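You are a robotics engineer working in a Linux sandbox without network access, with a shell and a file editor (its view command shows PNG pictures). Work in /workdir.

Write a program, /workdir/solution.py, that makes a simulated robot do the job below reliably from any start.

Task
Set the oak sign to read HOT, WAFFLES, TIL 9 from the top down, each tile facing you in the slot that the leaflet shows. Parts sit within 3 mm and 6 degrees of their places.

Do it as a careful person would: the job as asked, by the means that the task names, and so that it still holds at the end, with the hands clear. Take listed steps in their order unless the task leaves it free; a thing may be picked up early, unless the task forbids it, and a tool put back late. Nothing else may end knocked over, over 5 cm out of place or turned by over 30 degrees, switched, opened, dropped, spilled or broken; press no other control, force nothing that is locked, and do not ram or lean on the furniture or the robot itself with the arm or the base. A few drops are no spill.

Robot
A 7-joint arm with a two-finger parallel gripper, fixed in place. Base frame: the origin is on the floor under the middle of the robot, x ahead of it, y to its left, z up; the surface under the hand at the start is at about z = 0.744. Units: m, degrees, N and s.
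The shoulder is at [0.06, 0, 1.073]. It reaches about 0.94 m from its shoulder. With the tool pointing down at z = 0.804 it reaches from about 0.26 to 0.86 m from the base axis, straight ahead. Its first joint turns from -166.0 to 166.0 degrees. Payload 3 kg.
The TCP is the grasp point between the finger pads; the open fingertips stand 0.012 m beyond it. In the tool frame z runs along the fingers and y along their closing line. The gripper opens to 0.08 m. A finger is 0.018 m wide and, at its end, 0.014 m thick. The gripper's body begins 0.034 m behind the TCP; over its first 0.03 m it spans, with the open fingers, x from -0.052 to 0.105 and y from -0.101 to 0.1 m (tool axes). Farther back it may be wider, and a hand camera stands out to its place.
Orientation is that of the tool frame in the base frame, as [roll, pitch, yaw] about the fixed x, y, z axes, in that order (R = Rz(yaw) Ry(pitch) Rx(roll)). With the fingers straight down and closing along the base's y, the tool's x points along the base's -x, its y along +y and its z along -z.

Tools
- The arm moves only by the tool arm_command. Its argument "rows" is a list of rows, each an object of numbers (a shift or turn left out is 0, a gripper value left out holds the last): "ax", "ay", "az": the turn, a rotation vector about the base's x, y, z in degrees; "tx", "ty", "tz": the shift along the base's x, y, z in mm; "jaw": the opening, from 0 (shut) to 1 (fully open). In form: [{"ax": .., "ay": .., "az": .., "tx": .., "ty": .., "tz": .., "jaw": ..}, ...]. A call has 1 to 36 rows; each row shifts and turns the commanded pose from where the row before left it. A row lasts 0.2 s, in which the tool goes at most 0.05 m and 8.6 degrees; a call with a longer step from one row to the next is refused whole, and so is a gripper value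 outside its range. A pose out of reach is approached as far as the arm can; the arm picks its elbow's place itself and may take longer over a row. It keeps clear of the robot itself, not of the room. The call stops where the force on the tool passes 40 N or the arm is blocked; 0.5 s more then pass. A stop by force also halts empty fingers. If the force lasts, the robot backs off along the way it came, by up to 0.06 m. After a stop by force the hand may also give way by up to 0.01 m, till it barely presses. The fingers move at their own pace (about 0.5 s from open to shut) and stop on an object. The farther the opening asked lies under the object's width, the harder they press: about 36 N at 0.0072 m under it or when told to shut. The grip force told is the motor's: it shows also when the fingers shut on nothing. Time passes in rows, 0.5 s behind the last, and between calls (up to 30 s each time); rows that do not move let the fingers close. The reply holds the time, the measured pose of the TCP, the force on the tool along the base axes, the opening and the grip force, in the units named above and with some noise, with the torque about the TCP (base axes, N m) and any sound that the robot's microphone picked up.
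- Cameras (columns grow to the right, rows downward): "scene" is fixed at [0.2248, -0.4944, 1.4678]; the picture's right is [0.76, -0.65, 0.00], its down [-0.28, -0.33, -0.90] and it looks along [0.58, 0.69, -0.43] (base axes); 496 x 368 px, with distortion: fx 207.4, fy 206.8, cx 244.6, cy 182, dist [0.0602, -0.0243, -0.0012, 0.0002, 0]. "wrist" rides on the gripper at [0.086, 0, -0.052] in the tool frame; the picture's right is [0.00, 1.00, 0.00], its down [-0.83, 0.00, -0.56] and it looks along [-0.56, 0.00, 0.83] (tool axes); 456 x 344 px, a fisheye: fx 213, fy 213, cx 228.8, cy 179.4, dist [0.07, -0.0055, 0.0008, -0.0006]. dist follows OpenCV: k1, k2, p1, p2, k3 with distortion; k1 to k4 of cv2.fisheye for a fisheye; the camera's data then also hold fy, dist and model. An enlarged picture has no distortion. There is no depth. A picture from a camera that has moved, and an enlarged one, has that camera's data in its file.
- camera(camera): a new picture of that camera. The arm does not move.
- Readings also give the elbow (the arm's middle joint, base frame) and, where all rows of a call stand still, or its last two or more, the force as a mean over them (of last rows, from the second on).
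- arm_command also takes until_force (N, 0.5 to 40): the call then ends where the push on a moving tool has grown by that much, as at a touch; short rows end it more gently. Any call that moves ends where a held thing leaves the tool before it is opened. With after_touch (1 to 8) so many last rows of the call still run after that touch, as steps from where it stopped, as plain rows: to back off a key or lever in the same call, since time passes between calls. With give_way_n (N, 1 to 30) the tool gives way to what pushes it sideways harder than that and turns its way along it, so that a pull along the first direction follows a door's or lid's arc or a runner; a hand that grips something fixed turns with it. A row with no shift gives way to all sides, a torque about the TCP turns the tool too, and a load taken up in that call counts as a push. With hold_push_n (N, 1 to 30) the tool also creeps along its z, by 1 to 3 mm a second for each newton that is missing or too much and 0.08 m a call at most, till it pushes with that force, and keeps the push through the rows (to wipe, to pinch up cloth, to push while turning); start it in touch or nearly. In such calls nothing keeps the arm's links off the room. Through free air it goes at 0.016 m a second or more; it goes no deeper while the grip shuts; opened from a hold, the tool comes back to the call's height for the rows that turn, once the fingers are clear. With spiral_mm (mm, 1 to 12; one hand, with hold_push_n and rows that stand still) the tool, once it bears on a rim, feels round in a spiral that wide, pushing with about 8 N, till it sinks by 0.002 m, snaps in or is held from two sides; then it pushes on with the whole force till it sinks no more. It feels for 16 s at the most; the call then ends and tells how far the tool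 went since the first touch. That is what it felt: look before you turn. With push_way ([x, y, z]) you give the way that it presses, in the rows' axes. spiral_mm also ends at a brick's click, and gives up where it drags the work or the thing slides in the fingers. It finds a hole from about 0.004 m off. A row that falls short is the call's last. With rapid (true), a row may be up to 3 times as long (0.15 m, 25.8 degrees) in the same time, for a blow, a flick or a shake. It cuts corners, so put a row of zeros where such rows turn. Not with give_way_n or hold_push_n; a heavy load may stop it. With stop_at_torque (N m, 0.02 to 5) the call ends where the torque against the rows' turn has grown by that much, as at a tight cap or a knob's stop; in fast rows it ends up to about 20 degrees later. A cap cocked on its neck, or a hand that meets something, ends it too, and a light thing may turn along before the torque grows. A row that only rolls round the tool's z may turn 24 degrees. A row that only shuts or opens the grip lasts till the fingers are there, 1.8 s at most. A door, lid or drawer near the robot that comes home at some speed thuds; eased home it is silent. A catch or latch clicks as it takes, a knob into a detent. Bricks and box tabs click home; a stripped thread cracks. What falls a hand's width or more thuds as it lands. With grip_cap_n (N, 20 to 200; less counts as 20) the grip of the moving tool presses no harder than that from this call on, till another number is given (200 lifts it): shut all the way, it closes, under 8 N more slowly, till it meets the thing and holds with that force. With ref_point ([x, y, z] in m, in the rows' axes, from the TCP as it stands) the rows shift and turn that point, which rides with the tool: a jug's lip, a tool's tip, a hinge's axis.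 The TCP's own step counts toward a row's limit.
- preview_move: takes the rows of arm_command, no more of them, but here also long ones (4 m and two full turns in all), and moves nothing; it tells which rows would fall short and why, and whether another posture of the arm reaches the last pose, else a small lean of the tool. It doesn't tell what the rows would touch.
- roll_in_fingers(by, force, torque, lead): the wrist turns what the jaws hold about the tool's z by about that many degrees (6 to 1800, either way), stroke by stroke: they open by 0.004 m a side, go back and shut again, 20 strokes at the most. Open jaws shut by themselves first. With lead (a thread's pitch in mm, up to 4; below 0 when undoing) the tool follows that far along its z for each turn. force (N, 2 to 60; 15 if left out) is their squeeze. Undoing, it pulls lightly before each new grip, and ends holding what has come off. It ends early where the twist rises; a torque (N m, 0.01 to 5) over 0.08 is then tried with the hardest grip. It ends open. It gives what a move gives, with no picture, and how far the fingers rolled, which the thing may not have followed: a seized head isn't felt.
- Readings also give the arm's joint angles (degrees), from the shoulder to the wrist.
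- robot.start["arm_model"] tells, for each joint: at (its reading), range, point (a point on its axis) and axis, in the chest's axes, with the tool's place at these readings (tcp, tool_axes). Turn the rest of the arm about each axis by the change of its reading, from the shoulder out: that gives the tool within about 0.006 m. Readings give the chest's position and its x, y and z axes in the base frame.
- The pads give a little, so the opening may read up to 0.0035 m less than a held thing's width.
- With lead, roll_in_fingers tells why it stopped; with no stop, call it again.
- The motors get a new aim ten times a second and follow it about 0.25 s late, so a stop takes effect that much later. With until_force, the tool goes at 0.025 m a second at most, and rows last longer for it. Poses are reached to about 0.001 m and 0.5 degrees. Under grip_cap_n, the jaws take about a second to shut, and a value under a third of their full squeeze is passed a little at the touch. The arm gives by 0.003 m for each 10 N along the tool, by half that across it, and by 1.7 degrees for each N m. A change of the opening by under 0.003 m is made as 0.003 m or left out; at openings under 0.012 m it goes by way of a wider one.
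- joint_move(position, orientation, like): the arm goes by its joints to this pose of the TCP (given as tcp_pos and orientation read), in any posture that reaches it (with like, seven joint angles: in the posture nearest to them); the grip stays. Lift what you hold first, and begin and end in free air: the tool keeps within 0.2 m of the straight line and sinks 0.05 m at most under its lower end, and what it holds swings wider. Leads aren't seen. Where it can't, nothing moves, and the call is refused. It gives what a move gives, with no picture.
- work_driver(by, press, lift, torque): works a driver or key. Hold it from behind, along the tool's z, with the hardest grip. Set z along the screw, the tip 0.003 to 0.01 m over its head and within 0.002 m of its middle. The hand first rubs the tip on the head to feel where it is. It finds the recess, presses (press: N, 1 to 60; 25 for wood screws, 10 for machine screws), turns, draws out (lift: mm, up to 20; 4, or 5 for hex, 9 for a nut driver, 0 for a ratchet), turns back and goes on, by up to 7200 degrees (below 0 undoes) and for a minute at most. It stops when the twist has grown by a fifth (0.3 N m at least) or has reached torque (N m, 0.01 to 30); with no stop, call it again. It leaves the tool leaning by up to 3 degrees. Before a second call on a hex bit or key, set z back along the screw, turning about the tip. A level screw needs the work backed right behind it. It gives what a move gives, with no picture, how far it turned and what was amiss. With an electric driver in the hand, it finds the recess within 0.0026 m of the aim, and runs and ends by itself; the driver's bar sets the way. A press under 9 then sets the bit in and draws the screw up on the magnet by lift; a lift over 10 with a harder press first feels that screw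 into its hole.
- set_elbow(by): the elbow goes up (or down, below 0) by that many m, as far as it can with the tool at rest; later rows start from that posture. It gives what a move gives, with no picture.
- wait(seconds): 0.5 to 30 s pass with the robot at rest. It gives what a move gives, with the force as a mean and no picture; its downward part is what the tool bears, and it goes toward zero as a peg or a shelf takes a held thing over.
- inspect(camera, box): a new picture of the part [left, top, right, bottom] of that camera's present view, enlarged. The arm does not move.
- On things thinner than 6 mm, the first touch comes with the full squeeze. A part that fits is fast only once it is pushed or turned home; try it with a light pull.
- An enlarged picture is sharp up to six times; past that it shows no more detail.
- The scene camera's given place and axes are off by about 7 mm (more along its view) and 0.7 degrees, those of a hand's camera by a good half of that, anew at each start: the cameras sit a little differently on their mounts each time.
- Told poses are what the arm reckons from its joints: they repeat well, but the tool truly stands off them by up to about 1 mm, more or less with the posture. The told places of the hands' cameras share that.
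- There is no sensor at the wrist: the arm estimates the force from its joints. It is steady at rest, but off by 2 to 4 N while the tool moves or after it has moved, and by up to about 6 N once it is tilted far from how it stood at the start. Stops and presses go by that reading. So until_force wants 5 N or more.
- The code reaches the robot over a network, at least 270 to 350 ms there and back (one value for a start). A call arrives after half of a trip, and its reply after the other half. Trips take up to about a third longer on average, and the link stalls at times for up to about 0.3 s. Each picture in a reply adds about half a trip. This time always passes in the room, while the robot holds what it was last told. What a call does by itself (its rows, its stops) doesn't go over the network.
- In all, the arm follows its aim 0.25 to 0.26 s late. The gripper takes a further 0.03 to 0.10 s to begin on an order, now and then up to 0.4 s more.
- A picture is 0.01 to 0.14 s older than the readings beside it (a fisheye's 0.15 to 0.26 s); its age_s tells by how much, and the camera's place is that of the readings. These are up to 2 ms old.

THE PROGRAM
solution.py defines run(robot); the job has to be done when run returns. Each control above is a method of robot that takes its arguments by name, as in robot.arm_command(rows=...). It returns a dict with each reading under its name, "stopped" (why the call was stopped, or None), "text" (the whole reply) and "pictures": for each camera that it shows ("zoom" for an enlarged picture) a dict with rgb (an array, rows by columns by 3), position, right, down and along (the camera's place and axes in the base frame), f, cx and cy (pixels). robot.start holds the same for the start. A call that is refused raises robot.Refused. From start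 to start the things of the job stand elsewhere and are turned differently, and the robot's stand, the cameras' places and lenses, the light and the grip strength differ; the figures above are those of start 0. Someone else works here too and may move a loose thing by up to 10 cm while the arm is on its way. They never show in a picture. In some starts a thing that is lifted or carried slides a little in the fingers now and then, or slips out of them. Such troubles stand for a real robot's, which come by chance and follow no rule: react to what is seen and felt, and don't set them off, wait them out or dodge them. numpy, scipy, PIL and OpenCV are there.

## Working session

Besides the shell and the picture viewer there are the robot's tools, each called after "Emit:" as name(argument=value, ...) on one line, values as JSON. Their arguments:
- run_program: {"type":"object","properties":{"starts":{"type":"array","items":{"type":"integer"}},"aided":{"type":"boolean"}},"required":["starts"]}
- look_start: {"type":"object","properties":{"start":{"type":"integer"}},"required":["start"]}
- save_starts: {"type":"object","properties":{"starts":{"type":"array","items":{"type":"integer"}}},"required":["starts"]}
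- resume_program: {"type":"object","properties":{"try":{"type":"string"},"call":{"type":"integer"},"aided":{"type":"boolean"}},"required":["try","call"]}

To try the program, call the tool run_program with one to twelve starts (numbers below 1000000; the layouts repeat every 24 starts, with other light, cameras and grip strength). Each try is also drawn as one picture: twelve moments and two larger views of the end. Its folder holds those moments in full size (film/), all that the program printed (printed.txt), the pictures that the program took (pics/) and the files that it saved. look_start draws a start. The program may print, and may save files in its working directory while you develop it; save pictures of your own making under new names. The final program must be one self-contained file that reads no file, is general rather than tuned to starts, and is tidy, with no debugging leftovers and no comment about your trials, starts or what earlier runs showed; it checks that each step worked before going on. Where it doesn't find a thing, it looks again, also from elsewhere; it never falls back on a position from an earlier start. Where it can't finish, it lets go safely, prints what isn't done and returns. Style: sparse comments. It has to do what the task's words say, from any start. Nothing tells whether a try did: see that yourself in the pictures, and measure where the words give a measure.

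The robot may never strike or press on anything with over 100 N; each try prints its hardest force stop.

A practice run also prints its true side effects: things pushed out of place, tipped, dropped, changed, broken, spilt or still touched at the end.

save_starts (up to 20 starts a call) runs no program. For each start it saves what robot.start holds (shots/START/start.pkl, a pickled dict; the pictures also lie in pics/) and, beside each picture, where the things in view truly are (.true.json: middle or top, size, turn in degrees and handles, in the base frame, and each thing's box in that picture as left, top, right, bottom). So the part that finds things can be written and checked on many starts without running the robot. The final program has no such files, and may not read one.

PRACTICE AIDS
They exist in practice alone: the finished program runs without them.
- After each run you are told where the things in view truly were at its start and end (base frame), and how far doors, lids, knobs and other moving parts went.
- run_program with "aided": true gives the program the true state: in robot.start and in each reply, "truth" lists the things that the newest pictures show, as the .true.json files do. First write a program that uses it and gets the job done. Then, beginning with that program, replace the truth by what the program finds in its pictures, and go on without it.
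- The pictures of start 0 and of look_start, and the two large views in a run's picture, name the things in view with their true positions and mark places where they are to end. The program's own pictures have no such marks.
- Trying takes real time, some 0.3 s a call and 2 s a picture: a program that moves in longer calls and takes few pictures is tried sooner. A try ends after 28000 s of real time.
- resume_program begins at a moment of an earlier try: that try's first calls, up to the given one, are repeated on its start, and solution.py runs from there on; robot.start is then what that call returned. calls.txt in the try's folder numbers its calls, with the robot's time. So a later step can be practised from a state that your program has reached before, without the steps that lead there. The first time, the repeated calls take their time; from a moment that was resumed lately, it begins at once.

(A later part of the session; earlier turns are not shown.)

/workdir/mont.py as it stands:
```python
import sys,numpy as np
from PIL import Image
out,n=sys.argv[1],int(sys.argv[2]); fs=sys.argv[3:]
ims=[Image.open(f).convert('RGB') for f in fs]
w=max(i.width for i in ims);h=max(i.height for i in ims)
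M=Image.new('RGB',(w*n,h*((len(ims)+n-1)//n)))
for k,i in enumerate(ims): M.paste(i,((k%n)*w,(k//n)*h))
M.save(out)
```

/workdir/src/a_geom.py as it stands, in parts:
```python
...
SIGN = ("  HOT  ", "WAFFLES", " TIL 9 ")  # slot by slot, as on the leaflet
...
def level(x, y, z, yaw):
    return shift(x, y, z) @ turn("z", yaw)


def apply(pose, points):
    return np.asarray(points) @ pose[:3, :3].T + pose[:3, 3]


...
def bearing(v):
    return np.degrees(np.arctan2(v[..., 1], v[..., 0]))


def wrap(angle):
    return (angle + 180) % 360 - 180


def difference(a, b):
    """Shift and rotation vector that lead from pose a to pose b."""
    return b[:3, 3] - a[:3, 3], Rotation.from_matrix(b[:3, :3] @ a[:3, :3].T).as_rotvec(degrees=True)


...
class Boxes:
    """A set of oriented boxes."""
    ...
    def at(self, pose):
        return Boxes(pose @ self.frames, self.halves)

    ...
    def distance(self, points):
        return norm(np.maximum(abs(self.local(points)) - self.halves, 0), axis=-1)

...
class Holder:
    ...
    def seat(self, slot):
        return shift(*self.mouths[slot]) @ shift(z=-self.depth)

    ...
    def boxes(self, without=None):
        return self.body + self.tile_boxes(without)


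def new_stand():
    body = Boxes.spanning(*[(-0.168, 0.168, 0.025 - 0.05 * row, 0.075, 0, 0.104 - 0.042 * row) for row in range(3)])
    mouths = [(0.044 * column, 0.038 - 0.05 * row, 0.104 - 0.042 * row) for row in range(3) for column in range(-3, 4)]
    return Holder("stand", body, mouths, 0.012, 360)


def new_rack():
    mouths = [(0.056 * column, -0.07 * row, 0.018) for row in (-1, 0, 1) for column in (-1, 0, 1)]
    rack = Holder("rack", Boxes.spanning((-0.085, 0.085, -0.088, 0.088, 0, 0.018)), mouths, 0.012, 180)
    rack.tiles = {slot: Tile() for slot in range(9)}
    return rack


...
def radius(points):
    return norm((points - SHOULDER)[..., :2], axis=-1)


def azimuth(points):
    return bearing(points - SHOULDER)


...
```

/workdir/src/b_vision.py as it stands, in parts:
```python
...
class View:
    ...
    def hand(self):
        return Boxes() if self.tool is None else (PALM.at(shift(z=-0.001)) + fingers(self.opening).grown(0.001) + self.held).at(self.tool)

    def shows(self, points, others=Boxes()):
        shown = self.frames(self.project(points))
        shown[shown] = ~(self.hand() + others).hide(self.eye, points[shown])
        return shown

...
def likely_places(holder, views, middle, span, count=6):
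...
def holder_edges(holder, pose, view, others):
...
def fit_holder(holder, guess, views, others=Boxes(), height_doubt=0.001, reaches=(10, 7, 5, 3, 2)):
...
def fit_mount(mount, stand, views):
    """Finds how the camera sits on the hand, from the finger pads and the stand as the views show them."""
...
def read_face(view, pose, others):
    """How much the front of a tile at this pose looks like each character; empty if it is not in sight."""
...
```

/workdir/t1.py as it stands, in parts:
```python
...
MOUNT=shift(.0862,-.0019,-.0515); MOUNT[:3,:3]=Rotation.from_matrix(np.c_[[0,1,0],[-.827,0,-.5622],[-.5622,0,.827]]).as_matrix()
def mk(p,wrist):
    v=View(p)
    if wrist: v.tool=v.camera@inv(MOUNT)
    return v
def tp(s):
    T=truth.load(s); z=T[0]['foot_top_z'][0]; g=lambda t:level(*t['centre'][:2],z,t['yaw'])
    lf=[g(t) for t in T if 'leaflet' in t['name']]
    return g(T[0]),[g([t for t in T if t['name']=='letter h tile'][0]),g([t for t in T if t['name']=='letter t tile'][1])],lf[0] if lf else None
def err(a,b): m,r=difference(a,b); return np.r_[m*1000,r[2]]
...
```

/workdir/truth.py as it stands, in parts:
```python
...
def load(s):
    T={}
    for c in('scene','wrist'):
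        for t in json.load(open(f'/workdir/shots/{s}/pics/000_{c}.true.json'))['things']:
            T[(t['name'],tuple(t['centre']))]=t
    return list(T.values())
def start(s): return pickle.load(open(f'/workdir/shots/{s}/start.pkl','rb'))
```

View /workdir/start0/pics/000_scene.png

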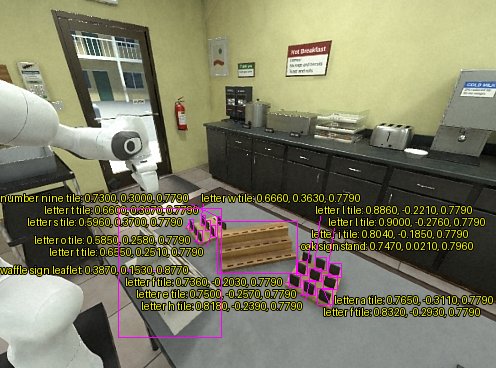

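```bash
cd /workdir && cat > lay2.py <<'E'
from t1 import *
for s in range(24):
    S,R,L=tp(s); st=new_stand()
    need=[r*7+c for r in range(3) for c in range(7) if SIGN[r][c]!=' ']
    rs=radius(apply(S,st.mouths[need]))
    rk=new_rack()
    o=f'{s:2d} stand {S[:2,3]} {bearing(S[:3,0]):5.0f} r {rs.min():.2f}-{rs.max():.3f} '
    for r in R:
        rr=radius(apply(r,rk.mouths)); o+=f'| {r[:2,3]} {bearing(r[:3,0]):5.0f} rel {wrap(bearing(r[:3,0])-azimuth(r[:3,3])):5.0f} r {rr.min():.2f}-{rr.max():.3f} '
    print(o, '' if L is None else f'L {L[:2,3]} {bearing(L[:3,0]):.0f}')
E
python lay2.py; cat shots/0/pics/000_scene.true.json | head -c 2500; ls runs runs/005_start9
```

```text
 0 stand [0.75 0.02]   -27 r 0.57-0.801 | [ 0.82 -0.24]   105 rel   123 r 0.71-0.884 | [0.66 0.31]    84 rel    57 r 0.58-0.763  L [0.39 0.15] 96
 1 stand [ 0.49 -0.32]   178 r 0.43-0.645 | [ 0.72 -0.09]  -121 rel  -113 r 0.58-0.752 | [ 0.31 -0.55]  -134 rel   -68 r 0.52-0.693  
 2 stand [ 0.67 -0.23]   -98 r 0.58-0.700 | [ 0.65 -0.53]    75 rel   117 r 0.71-0.882 | [0.68 0.13]   104 rel    92 r 0.56-0.706  L [0.4 0.1] 85
 3 stand [0.57 0.52]   105 r 0.67-0.826 | [0.71 0.19]   161 rel   144 r 0.59-0.765 | [0.3 0.7]   158 rel    87 r 0.67-0.818  L [0.15 0.49] 128
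 4 stand [0.34 0.67]  -127 r 0.60-0.852 | [0.14 0.78]   -57 rel  -141 r 0.70-0.875 | [0.55 0.51]   -79 rel  -125 r 0.61-0.793  
 5 stand [0.41 0.34]    73 r 0.38-0.608 | [0.29 0.74]   -32 rel  -105 r 0.69-0.855 | [0.66 0.21]   -21 rel   -40 r 0.55-0.726  
 6 stand [0.58 0.55]  -127 r 0.62-0.883 | [0.76 0.3 ]   123 rel   100 r 0.68-0.840 | [0.35 0.74]   157 rel    88 r 0.73-0.871  
 7 stand [0.75 0.01]   -93 r 0.63-0.733 | [0.98 0.05]  -172 rel  -175 r 0.86-0.983 | [0.42 0.12]  -160 rel  -178 r 0.33-0.446  
 8 stand [ 0.72 -0.22]   150 r 0.57-0.826 | [ 0.64 -0.51]    55 rel    96 r 0.70-0.850 | [0.7  0.08]    70 rel    63 r 0.56-0.738  L [ 0.38 -0.02] 86
 9 stand [0.23 0.5 ]  -145 r 0.44-0.649 | [0.07 0.69]   -18 rel  -107 r 0.61-0.778 | [0.5  0.42]   -67 rel  -110 r 0.52-0.695  
10 stand [ 0.77 -0.15]   -16 r 0.59-0.855 | [ 0.62 -0.41]    85 rel   121 r 0.61-0.784 | [0.76 0.08]    73 rel    67 r 0.62-0.793  L [ 0.42 -0.04] 104
11 stand [0.58 0.46]   -21 r 0.60-0.759 | [0.8  0.23]   106 rel    89 r 0.71-0.850 | [0.36 0.69]   133 rel    66 r 0.67-0.843  L [0.24 0.38] 122
12 stand [ 0.8  -0.06]    93 r 0.69-0.814 | [ 0.69 -0.37]   116 rel   146 r 0.65-0.820 | [0.77 0.26]   119 rel    99 r 0.68-0.838  L [0.51 0.17] 106
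13 stand [0.52 0.33]  -105 r 0.46-0.665 | [0.3  0.56]   -12 rel   -79 r 0.53-0.686 | [0.7  0.11]   -58 rel   -68 r 0.56-0.735  
14 stand [ 0.81 -0.04]    54 r 0.70-0.853 | [ 0.73 -0.37]    81 rel   110 r 0.68-0.849 | [0.72 0.31]   124 rel    99 r 0.65-0.805  
15 stand [ 0.77 -0.12]   176 r 0.58-0.845 | [ 0.54 -0.36]    48 rel    85 r 0.53-0.681 | [0.7  0.23]    68 rel    48 r 0.59-0.772  
16 stand [0.59 0.59]    46 r 0.66-0.921 | [0.73 0.32]   104 rel    78 r 0.67-0.828 | [0.35 0.73]   130 rel    61 r 0.70-0.875  L [0.22 0.45] 144
17 stand [0.67 0.38]    52 r 0.60-0.847 | [0.79 0.17]   156 rel   143 r 0.66-0.837 | [0.52 0.63]   136 rel    82 r 0.70-0.855  
18 stand [0.71 0.46]    21 r 0.66-0.919 | [0.81 0.17]   167 rel   154 r 0.69-0.849 | [0.48 0.65]   114 rel    57 r 0.68-0.859  L [0.31 0.37] 147
19 stand [0.61 0.45]  -124 r 0.58-0.836 | [0.78 0.26]   116 rel    96 r 0.70-0.846 | [0.36 0.68]   151 rel    84 r 0.67-0.821  L [0.16 0.42] 130
20 stand [0.62 0.44]    -7 r 0.61-0.805 | [0.76 0.12]   140 rel   130 r 0.62-0.803 | [0.38 0.66]   133 rel    69 r 0.64-0.814  L [0.27 0.33] 142
21 stand [0.22 0.63]  -114 r 0.52-0.783 | [0.02 0.77]   -57 rel  -150 r 0.69-0.853 | [0.45 0.44]   -24 rel   -72 r 0.50-0.670  
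22 stand [ 0.8  -0.14]   -15 r 0.62-0.884 | [ 0.55 -0.48]    49 rel    93 r 0.62-0.763 | [0.76 0.11]   101 rel    92 r 0.64-0.784  
23 stand [ 0.82 -0.03]     5 r 0.63-0.890 | [ 0.65 -0.27]    87 rel   112 r 0.56-0.729 | [0.66 0.18]    78 rel    61 r 0.54-0.715  L [0.39 0.23] 89
{"time_s": 0.0, "things": [{"name": "oak sign stand", "centre": [0.747, 0.021, 0.796], "size": [0.336, 0.15, 0.104], "yaw": -27.0, "tilt": 0, "foot_top_z": [0.744, 0.848], "box": [217, 221, 297, 273]}, {"name": "letter a tile", "centre": [0.765, -0.311, 0.779], "size": [0.038, 0.007, 0.059], "yaw": 105.0, "tilt": 0, "foot_top_z": [0.75, 0.809], "box": [317, 288, 332, 304]}, {"name": "letter e tile", "centre": [0.75, -0.257, 0.779], "size": [0.038, 0.007, 0.059], "yaw": 105.0, "tilt": 0, "foot_top_z": [0.75, 0.809], "box": [303, 280, 315, 295]}, {"name": "letter f tile", "centre": [0.736, -0.203, 0.779], "size": [0.038, 0.007, 0.059], "yaw": 105.0, "tilt": 0, "foot_top_z": [0.75, 0.809], "box": [289, 273, 300, 287]}, {"name": "letter f tile", "centre": [0.832, -0.293, 0.779], "size": [0.038, 0.007, 0.059], "yaw": 105.0, "tilt": 0, "foot_top_z": [0.75, 0.809], "box": [323, 275, 337, 289]}, {"name": "letter h tile", "centre": [0.818, -0.239, 0.779], "size": [0.038, 0.007, 0.059], "yaw": 105.0, "tilt": 0, "foot_top_z": [0.75, 0.809], "box": [309, 268, 321, 281]}, {"name": "letter i tile", "centre": [0.804, -0.185, 0.779], "size": [0.038, 0.007, 0.059], "yaw": 105.0, "tilt": 0, "foot_top_z": [0.75, 0.809], "box": [296, 261, 307, 275]}, {"name": "letter l tile", "centre": [0.9, -0.276, 0.779], "size": [0.038, 0.007, 0.059], "yaw": 105.0, "tilt": 0, "foot_top_z": [0.75, 0.809], "box": [328, 263, 341, 277]}, {"name": "letter l tile", "centre": [0.886, -0.221, 0.779], "size": [0.038, 0.007, 0.059], "yaw":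 105.0, "tilt": 0, "foot_top_z": [0.75, 0.809], "box": [315, 257, 326, 270]}, {"name": "letter o tile", "centre": [0.585, 0.258, 0.779], "size": [0.038, 0.007, 0.059], "yaw": 84.0, "tilt": 0, "foot_top_z": [0.75, 0.809], "box": [197, 230, 202, 242]}, {"name": "letter s tile", "centre": [0.596, 0.37, 0.779], "size": [0.038, 0.007, 0.059], "yaw": 84.0, "tilt": 0, "foot_top_z": [0.75, 0.809], "box": [189, 219, 193, 230]}, {"name": "letter t tile", "centre": [0.655, 0.251, 0.779], "size": [0.038, 0.007, 0.059], "yaw": 84.0, "tilt": 0, "foot_top_z": [0.75, 0.809], "box": [210, 225, 215, 236]}, {"name": "letter t tile", "centre": [0.66, 0.307, 0.779], "size": [0.038, 0.007, 0.059], "yaw": 84.0, "tilt": 0, "foot_top_z": [0.75, 0.809], "box": [205, 220, 210, 230]}, {"name": "letter w tile", "centre": [0.666, 0.363, 0.779], "size": [0.038, 0.007, 0.059], "yaw": 84.0, "tilt": 0, "foot_top_z": [0.75, 0.809], "box": [201, 215, 205, 225]}, {"name": "number nine tile", "centre":runs:
002_start1
004_start9
005_start9
006_start9
007_start9
008_start1
008_start13
008_start5
009_start16
009_start18
009_start22
009_start23
009_start6
009_start7

runs/005_start9:
calls.txt
film
film.png
log.pkl
pics
printed.txt
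solution.py
```

```bash
cd /workdir && cat > t2.py <<'E'
from t1 import *
for f,s,tag in (('009_start7',7,'wide'),('008_start1',1,'cal')):
    L=pickle.load(open(f'runs/{f}/log.pkl','rb')); S=tp(s)[0]
    for t,r in L:
        if t==tag:
            for c,p in r['pictures'].items():
                if c=='scene': print('scene'); continue
                v=mk(p,1); T=v.tool; print(c,'r',radius(T[:3,3]).round(2),'az',(azimuth(T[:3,3])-azimuth(S[:3,3])).round(),'in stand',apply(inv(S),T[:3,3]),'spin',wrap(bearing(T[:3,0])-azimuth(T[:3,3])).round(),'relyaw',bearing((inv(S)@T)[:3,0]).round(),T[:3,2],p['f'])
for s in range(0,24,3):
    st=truth.start(s); print(s,st['tcp_pos'],st['orientation'],st['joint angles'][6])
L=pickle.load(open('runs/005_start9/log.pkl','rb')); print([ (i,t) for i,(t,r) in enumerate(L) if t!='go'])
S,R,_=tp(9)
for i,(t,r) in enumerate(L):
    if t=='go' or 'zoom' not in r.get('pictures',{}): continue
    p=r['pictures']['zoom']
    if p['position'][2]>1.35: continue
    v=mk(p,1)
    for k,g in enumerate(R):
        rk=new_rack()
        if k: del rk.tiles[8]
        if not v.shows(apply(g,rk.mouths)).mean()>.5: continue
        pose,f=fit_holder(rk,g,[v],reaches=(16,10,7,5,3,2)); o=[]
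        for sl in rk.tiles:
            sc=read_face(v,pose@rk.seat(sl),rk.boxes(sl).at(pose))
            if sc: b=sorted(sc,key=sc.get)[::-1]; o.append(f'{b[0]}{sc[b[0]]:.2f}/{b[1]}{sc[b[1]]:.2f}')
            else: o.append('-')
        print(i,t,k,round(f.share,2),*o)
E
python t2.py
```

```text
wrist r 0.5 az 0.0 in stand [ 0.01 -0.19  0.39] spin -180.0 relyaw -86.0 [ 0. -0. -1.] 213.0
wrist r 0.55 az -25.0 in stand [ 0.24 -0.18  0.39] spin -180.0 relyaw -111.0 [ 0.  0. -1.] 213.0
scene
wrist r 0.55 az 25.0 in stand [-0.22 -0.21  0.39] spin 180.0 relyaw -61.0 [ 0.  0. -1.] 213.0
scene
wrist r 0.68 az -0.0 in stand [ 0.   -0.01  0.39] spin -90.0 relyaw 4.0 [-0.  0. -1.] 213.0
wrist r 0.68 az -0.0 in stand [ 0.   -0.01  0.39] spin -10.0 relyaw 83.0 [-0.  0. -1.] 213.0
zoom r 0.5 az -0.0 in stand [ 0.03 -0.02  0.3 ] spin 180.0 relyaw -34.0 [ 0. -0. -1.] 281.7
zoom r 0.51 az 3.0 in stand [ 0.   -0.04  0.22] spin 126.0 relyaw -84.0 [-0.26 -0.01 -0.97] 281.7
zoom r 0.54 az 4.0 in stand [-0.02 -0.03  0.22] spin 86.0 relyaw -124.0 [ 0.2   0.28 -0.94] 281.7
zoom r 0.54 az 4.0 in stand [-0.02 -0.03  0.2 ] spin 86.0 relyaw -124.0 [-0.1  -0.14 -0.99] 281.7
zoom r 0.5 az -0.0 in stand [ 0.03 -0.02  0.22] spin -180.0 relyaw -34.0 [ 0.2   0.28 -0.94] 281.7
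zoom r 0.51 az -3.0 in stand [0.03 0.01 0.24] spin -127.0 relyaw 16.0 [-0.41 -0.1  -0.91] 281.7
zoom r 0.54 az -4.0 in stand [0.02 0.03 0.17] spin -86.0 relyaw 56.0 [-0. -0. -1.] 281.7
zoom r 0.54 az -4.0 in stand [0.02 0.03 0.24] spin -86.0 relyaw 56.0 [ 0.42 -0.01 -0.91] 281.7
zoom r 0.57 az -2.0 in stand [-0.02  0.04  0.24] spin -28.0 relyaw 116.0 [-0.  0. -1.] 281.7
0 [0.3976, 0.2783, 1.088] [-180.0, 0.0, -180.0] 39.1
3 [0.3617, 0.3135, 1.116] [-180.0, 0.0, -180.0] 45.7
6 [0.5013, 0.081, 1.0429] [180.0, 0.0, 179.9] 10.0
9 [0.3651, 0.1536, 1.0753] [-180.0, 0.0, 180.0] 25.8
12 [0.447, -0.0417, 1.0656] [179.9, -0.1, 179.9] -5.3
15 [0.3908, -0.2894, 1.0913] [179.9, 0.0, -180.0] -23.3
18 [0.3726, 0.3775, 1.0362] [-180.0, 0.0, -180.0] 50.3
21 [0.174, 0.4437, 1.0109] [179.9, 0.0, 180.0] 75.4
[(1, 'zoom'), (3, 'zoom'), (5, 'zoom'), (7, 'zoom'), (9, 'zoom'), (11, 'zoom'), (13, 'zoom'), (14, 'zoom'), (16, 'zoom'), (21, 'zoom'), (23, 'zoom'), (25, 'zoom'), (27, 'zoom'), (29, 'zoom')]
1 zoom 1 0.86 O0.97/E0.36 P0.98/F0.86 S0.96/90.74 T0.98/I0.70 T0.98/I0.70 W0.94/60.47 60.95/S0.73 90.97/S0.69
3 zoom 1 0.87 O0.97/E0.40 P0.98/F0.86 S0.95/90.73 T0.98/I0.71 T0.98/I0.70 W0.95/60.47 - -
5 zoom 1 0.91 O0.95/E0.40 P0.96/F0.83 - - - - - -
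7 zoom 1 0.58 - - - - - - - -
11 zoom 1 0.52 - - - - - - - -
13 zoom 1 0.79 - - - - - - - -
16 zoom 1 0.48 - - - - - - - -
21 zoom 1 0.78 - - - - - W0.88/A0.50 60.58/A0.47 90.87/S0.68
23 zoom 1 0.87 O0.94/L0.38 P0.95/F0.84 S0.94/90.73 T0.96/I0.68 T0.95/I0.67 W0.95/60.50 60.86/S0.66 90.94/S0.72
25 zoom 1 0.95 - - - - - W0.97/60.52 60.96/S0.74 90.96/S0.72
27 zoom 0 1.0 - - F0.86/P0.82 - - I0.96/T0.75 L0.94/E0.67 L0.91/E0.68 M0.95/H0.69
29 zoom 0 1.0 A0.89/60.60 E0.92/F0.85 F0.94/P0.88 F0.86/P0.81 H0.88/M0.72 I0.93/T0.71 L0.70/E0.47 L0.84/E0.62 M0.86/H0.66
```

```bash
cd /workdir && cat > t3.py <<'E'
from t1 import *
for s in (13,1,5):
    L=pickle.load(open(f'runs/008_start{s}/log.pkl','rb')); V=[mk(r['pictures']['zoom'],1) for t,r in L if t=='cal']
    for sel in ([0,6,8],[0,8],range(9)):
        st=new_stand(); st.pose=tp(s)[0]@level(.003,-.002,.004,.5); t=time.time()
        m,p,f=fit_mount(MOUNT,st,[V[i] for i in sel]); print(s,m[:3,3]*1000,difference(MOUNT,m)[1],err(tp(s)[0],p),round(f.share,2),round(time.time()-t,1))
for s in range(24):
    st=truth.start(s); V=[mk(p,c=='wrist') for c,p in st['pictures'].items()]; S=tp(s)[0]
    C=likely_places(new_stand(),V,np.array([.4,0.1,.744]),.7,3)
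    print(s,[int(norm(err(S,c)[:2])) for c in C],end='; ')
E
python t3.py; python mont.py pics/m1.png 3 $(ls runs/009_start7/pics/*.png | head -9)
```

```text
13 [ 83.08  -0.96 -56.32] [-0.06  0.15 -0.1 ] [-2.71 -2.38  4.    0.5 ] 0.98 0.3
13 [ 83.    -0.91 -56.38] [-0.04  0.19 -0.09] [-2.71 -2.38  4.    0.5 ] 0.96 0.2
13 [ 83.13  -1.17 -56.28] [-0.11  0.11 -0.18] [-2.71 -2.38  4.    0.5 ] 0.95 1.0
1 [ 84.82   2.12 -52.39] [0.15 0.01 0.05] [-0.2   0.51 -0.81 -0.  ] 0.96 0.4
1 [ 84.83   2.16 -52.35] [ 0.16 -0.02  0.07] [-0.21  0.55 -0.51 -0.04] 0.96 0.3
1 [ 84.87   2.23 -52.38] [ 0.17 -0.01  0.12] [-0.17  0.36 -0.62 -0.07] 0.95 1.2
5 [ 87.46   2.2  -53.78] [-0.24  0.06  0.06] [2.79 2.28 4.   0.5 ] 0.99 0.3
5 [ 87.39   2.26 -53.83] [-0.23  0.1   0.07] [2.79 2.28 4.   0.5 ] 0.99 0.2
5 [ 87.56   2.09 -53.7 ] [-0.28 -0.01  0.03] [2.79 2.28 4.   0.5 ] 0.97 1.0
0 [9, 16, 31]; 1 [4, 4, 32]; 2 [11, 7, 32]; 3 [7, 30, 30]; 4 [10, 9, 49]; 5 [9, 30, 12]; 6 [12, 19, 61]; 7 [6, 9, 123]; 8 [33, 73, 9]; 9 [5, 11, 47]; 10 [54, 6, 92]; 11 [4, 40, 32]; 12 [19, 52, 21]; 13 [13, 6, 27]; 14 [16, 12, 54]; 15 [10, 50, 821]; 16 [12, 38, 12]; 17 [9, 38, 52]; 18 [3, 38, 37]; 19 [27, 34, 35]; 20 [4, 31, 66]; 21 [5, 37, 42]; 22 [139, 28, 448]; 23 [11, 24, 46]; 
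```

View /workdir/pics/m1.png

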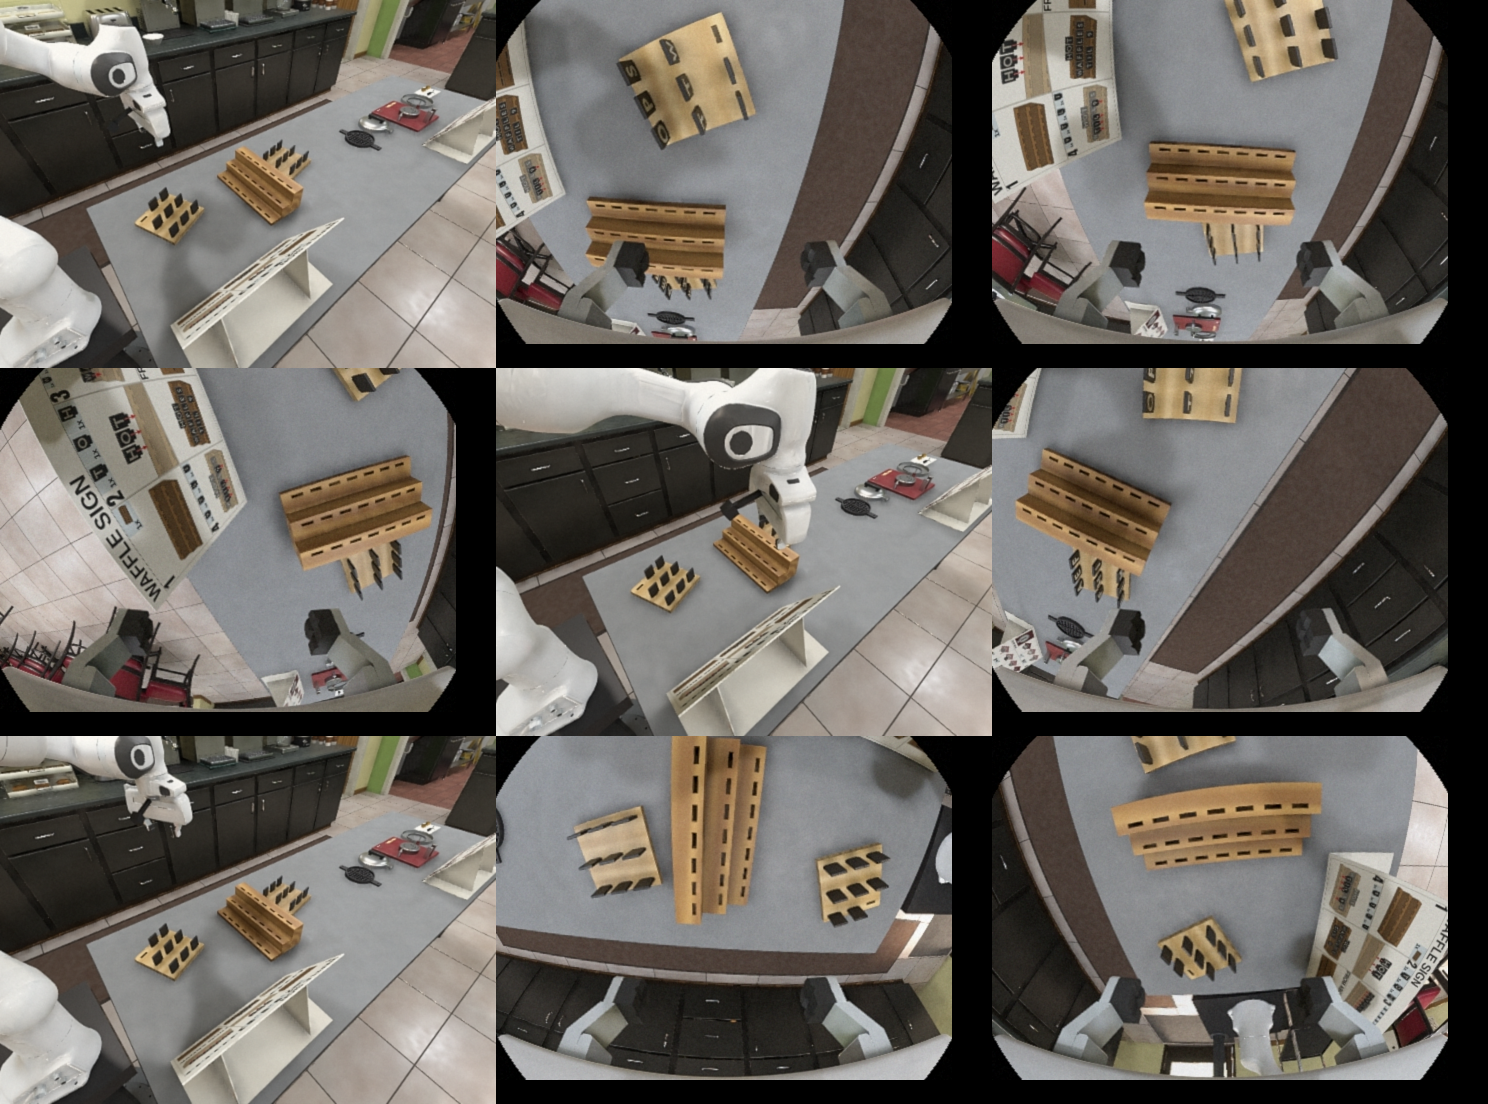

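```bash
cd /workdir && cat > t3.py <<'E'
from t1 import *
for s in (13,5):
    L=pickle.load(open(f'runs/008_start{s}/log.pkl','rb')); V=[mk(r['pictures']['zoom'],1) for t,r in L if t=='cal']
    st=new_stand(); st.pose=tp(s)[0]
    print([len(holder_edges(st,st.pose,v,Boxes())) for v in V])
    m,p,f=fit_mount(MOUNT,st,V)
    print([len(holder_edges(st,st.pose,v,Boxes())) for v in V], V[0].hand().distance(V[0].eye)*1000)
E
python t3.py
```

```text
[502, 451, 496, 440, 430, 532, 525, 467, 650]
[0, 0, 0, 0, 0, 0, 0, 0, 0] [ 65.04  58.25  51.48 103.25   0.     4.87  96.22  86.94  95.64  86.18]
[487, 580, 611, 517, 446, 539, 448, 371, 519]
[0, 0, 0, 0, 0, 0, 0, 0, 0] [ 68.97  62.54  56.02 107.54   0.     7.3   97.15  88.55  99.08  91.05]
```

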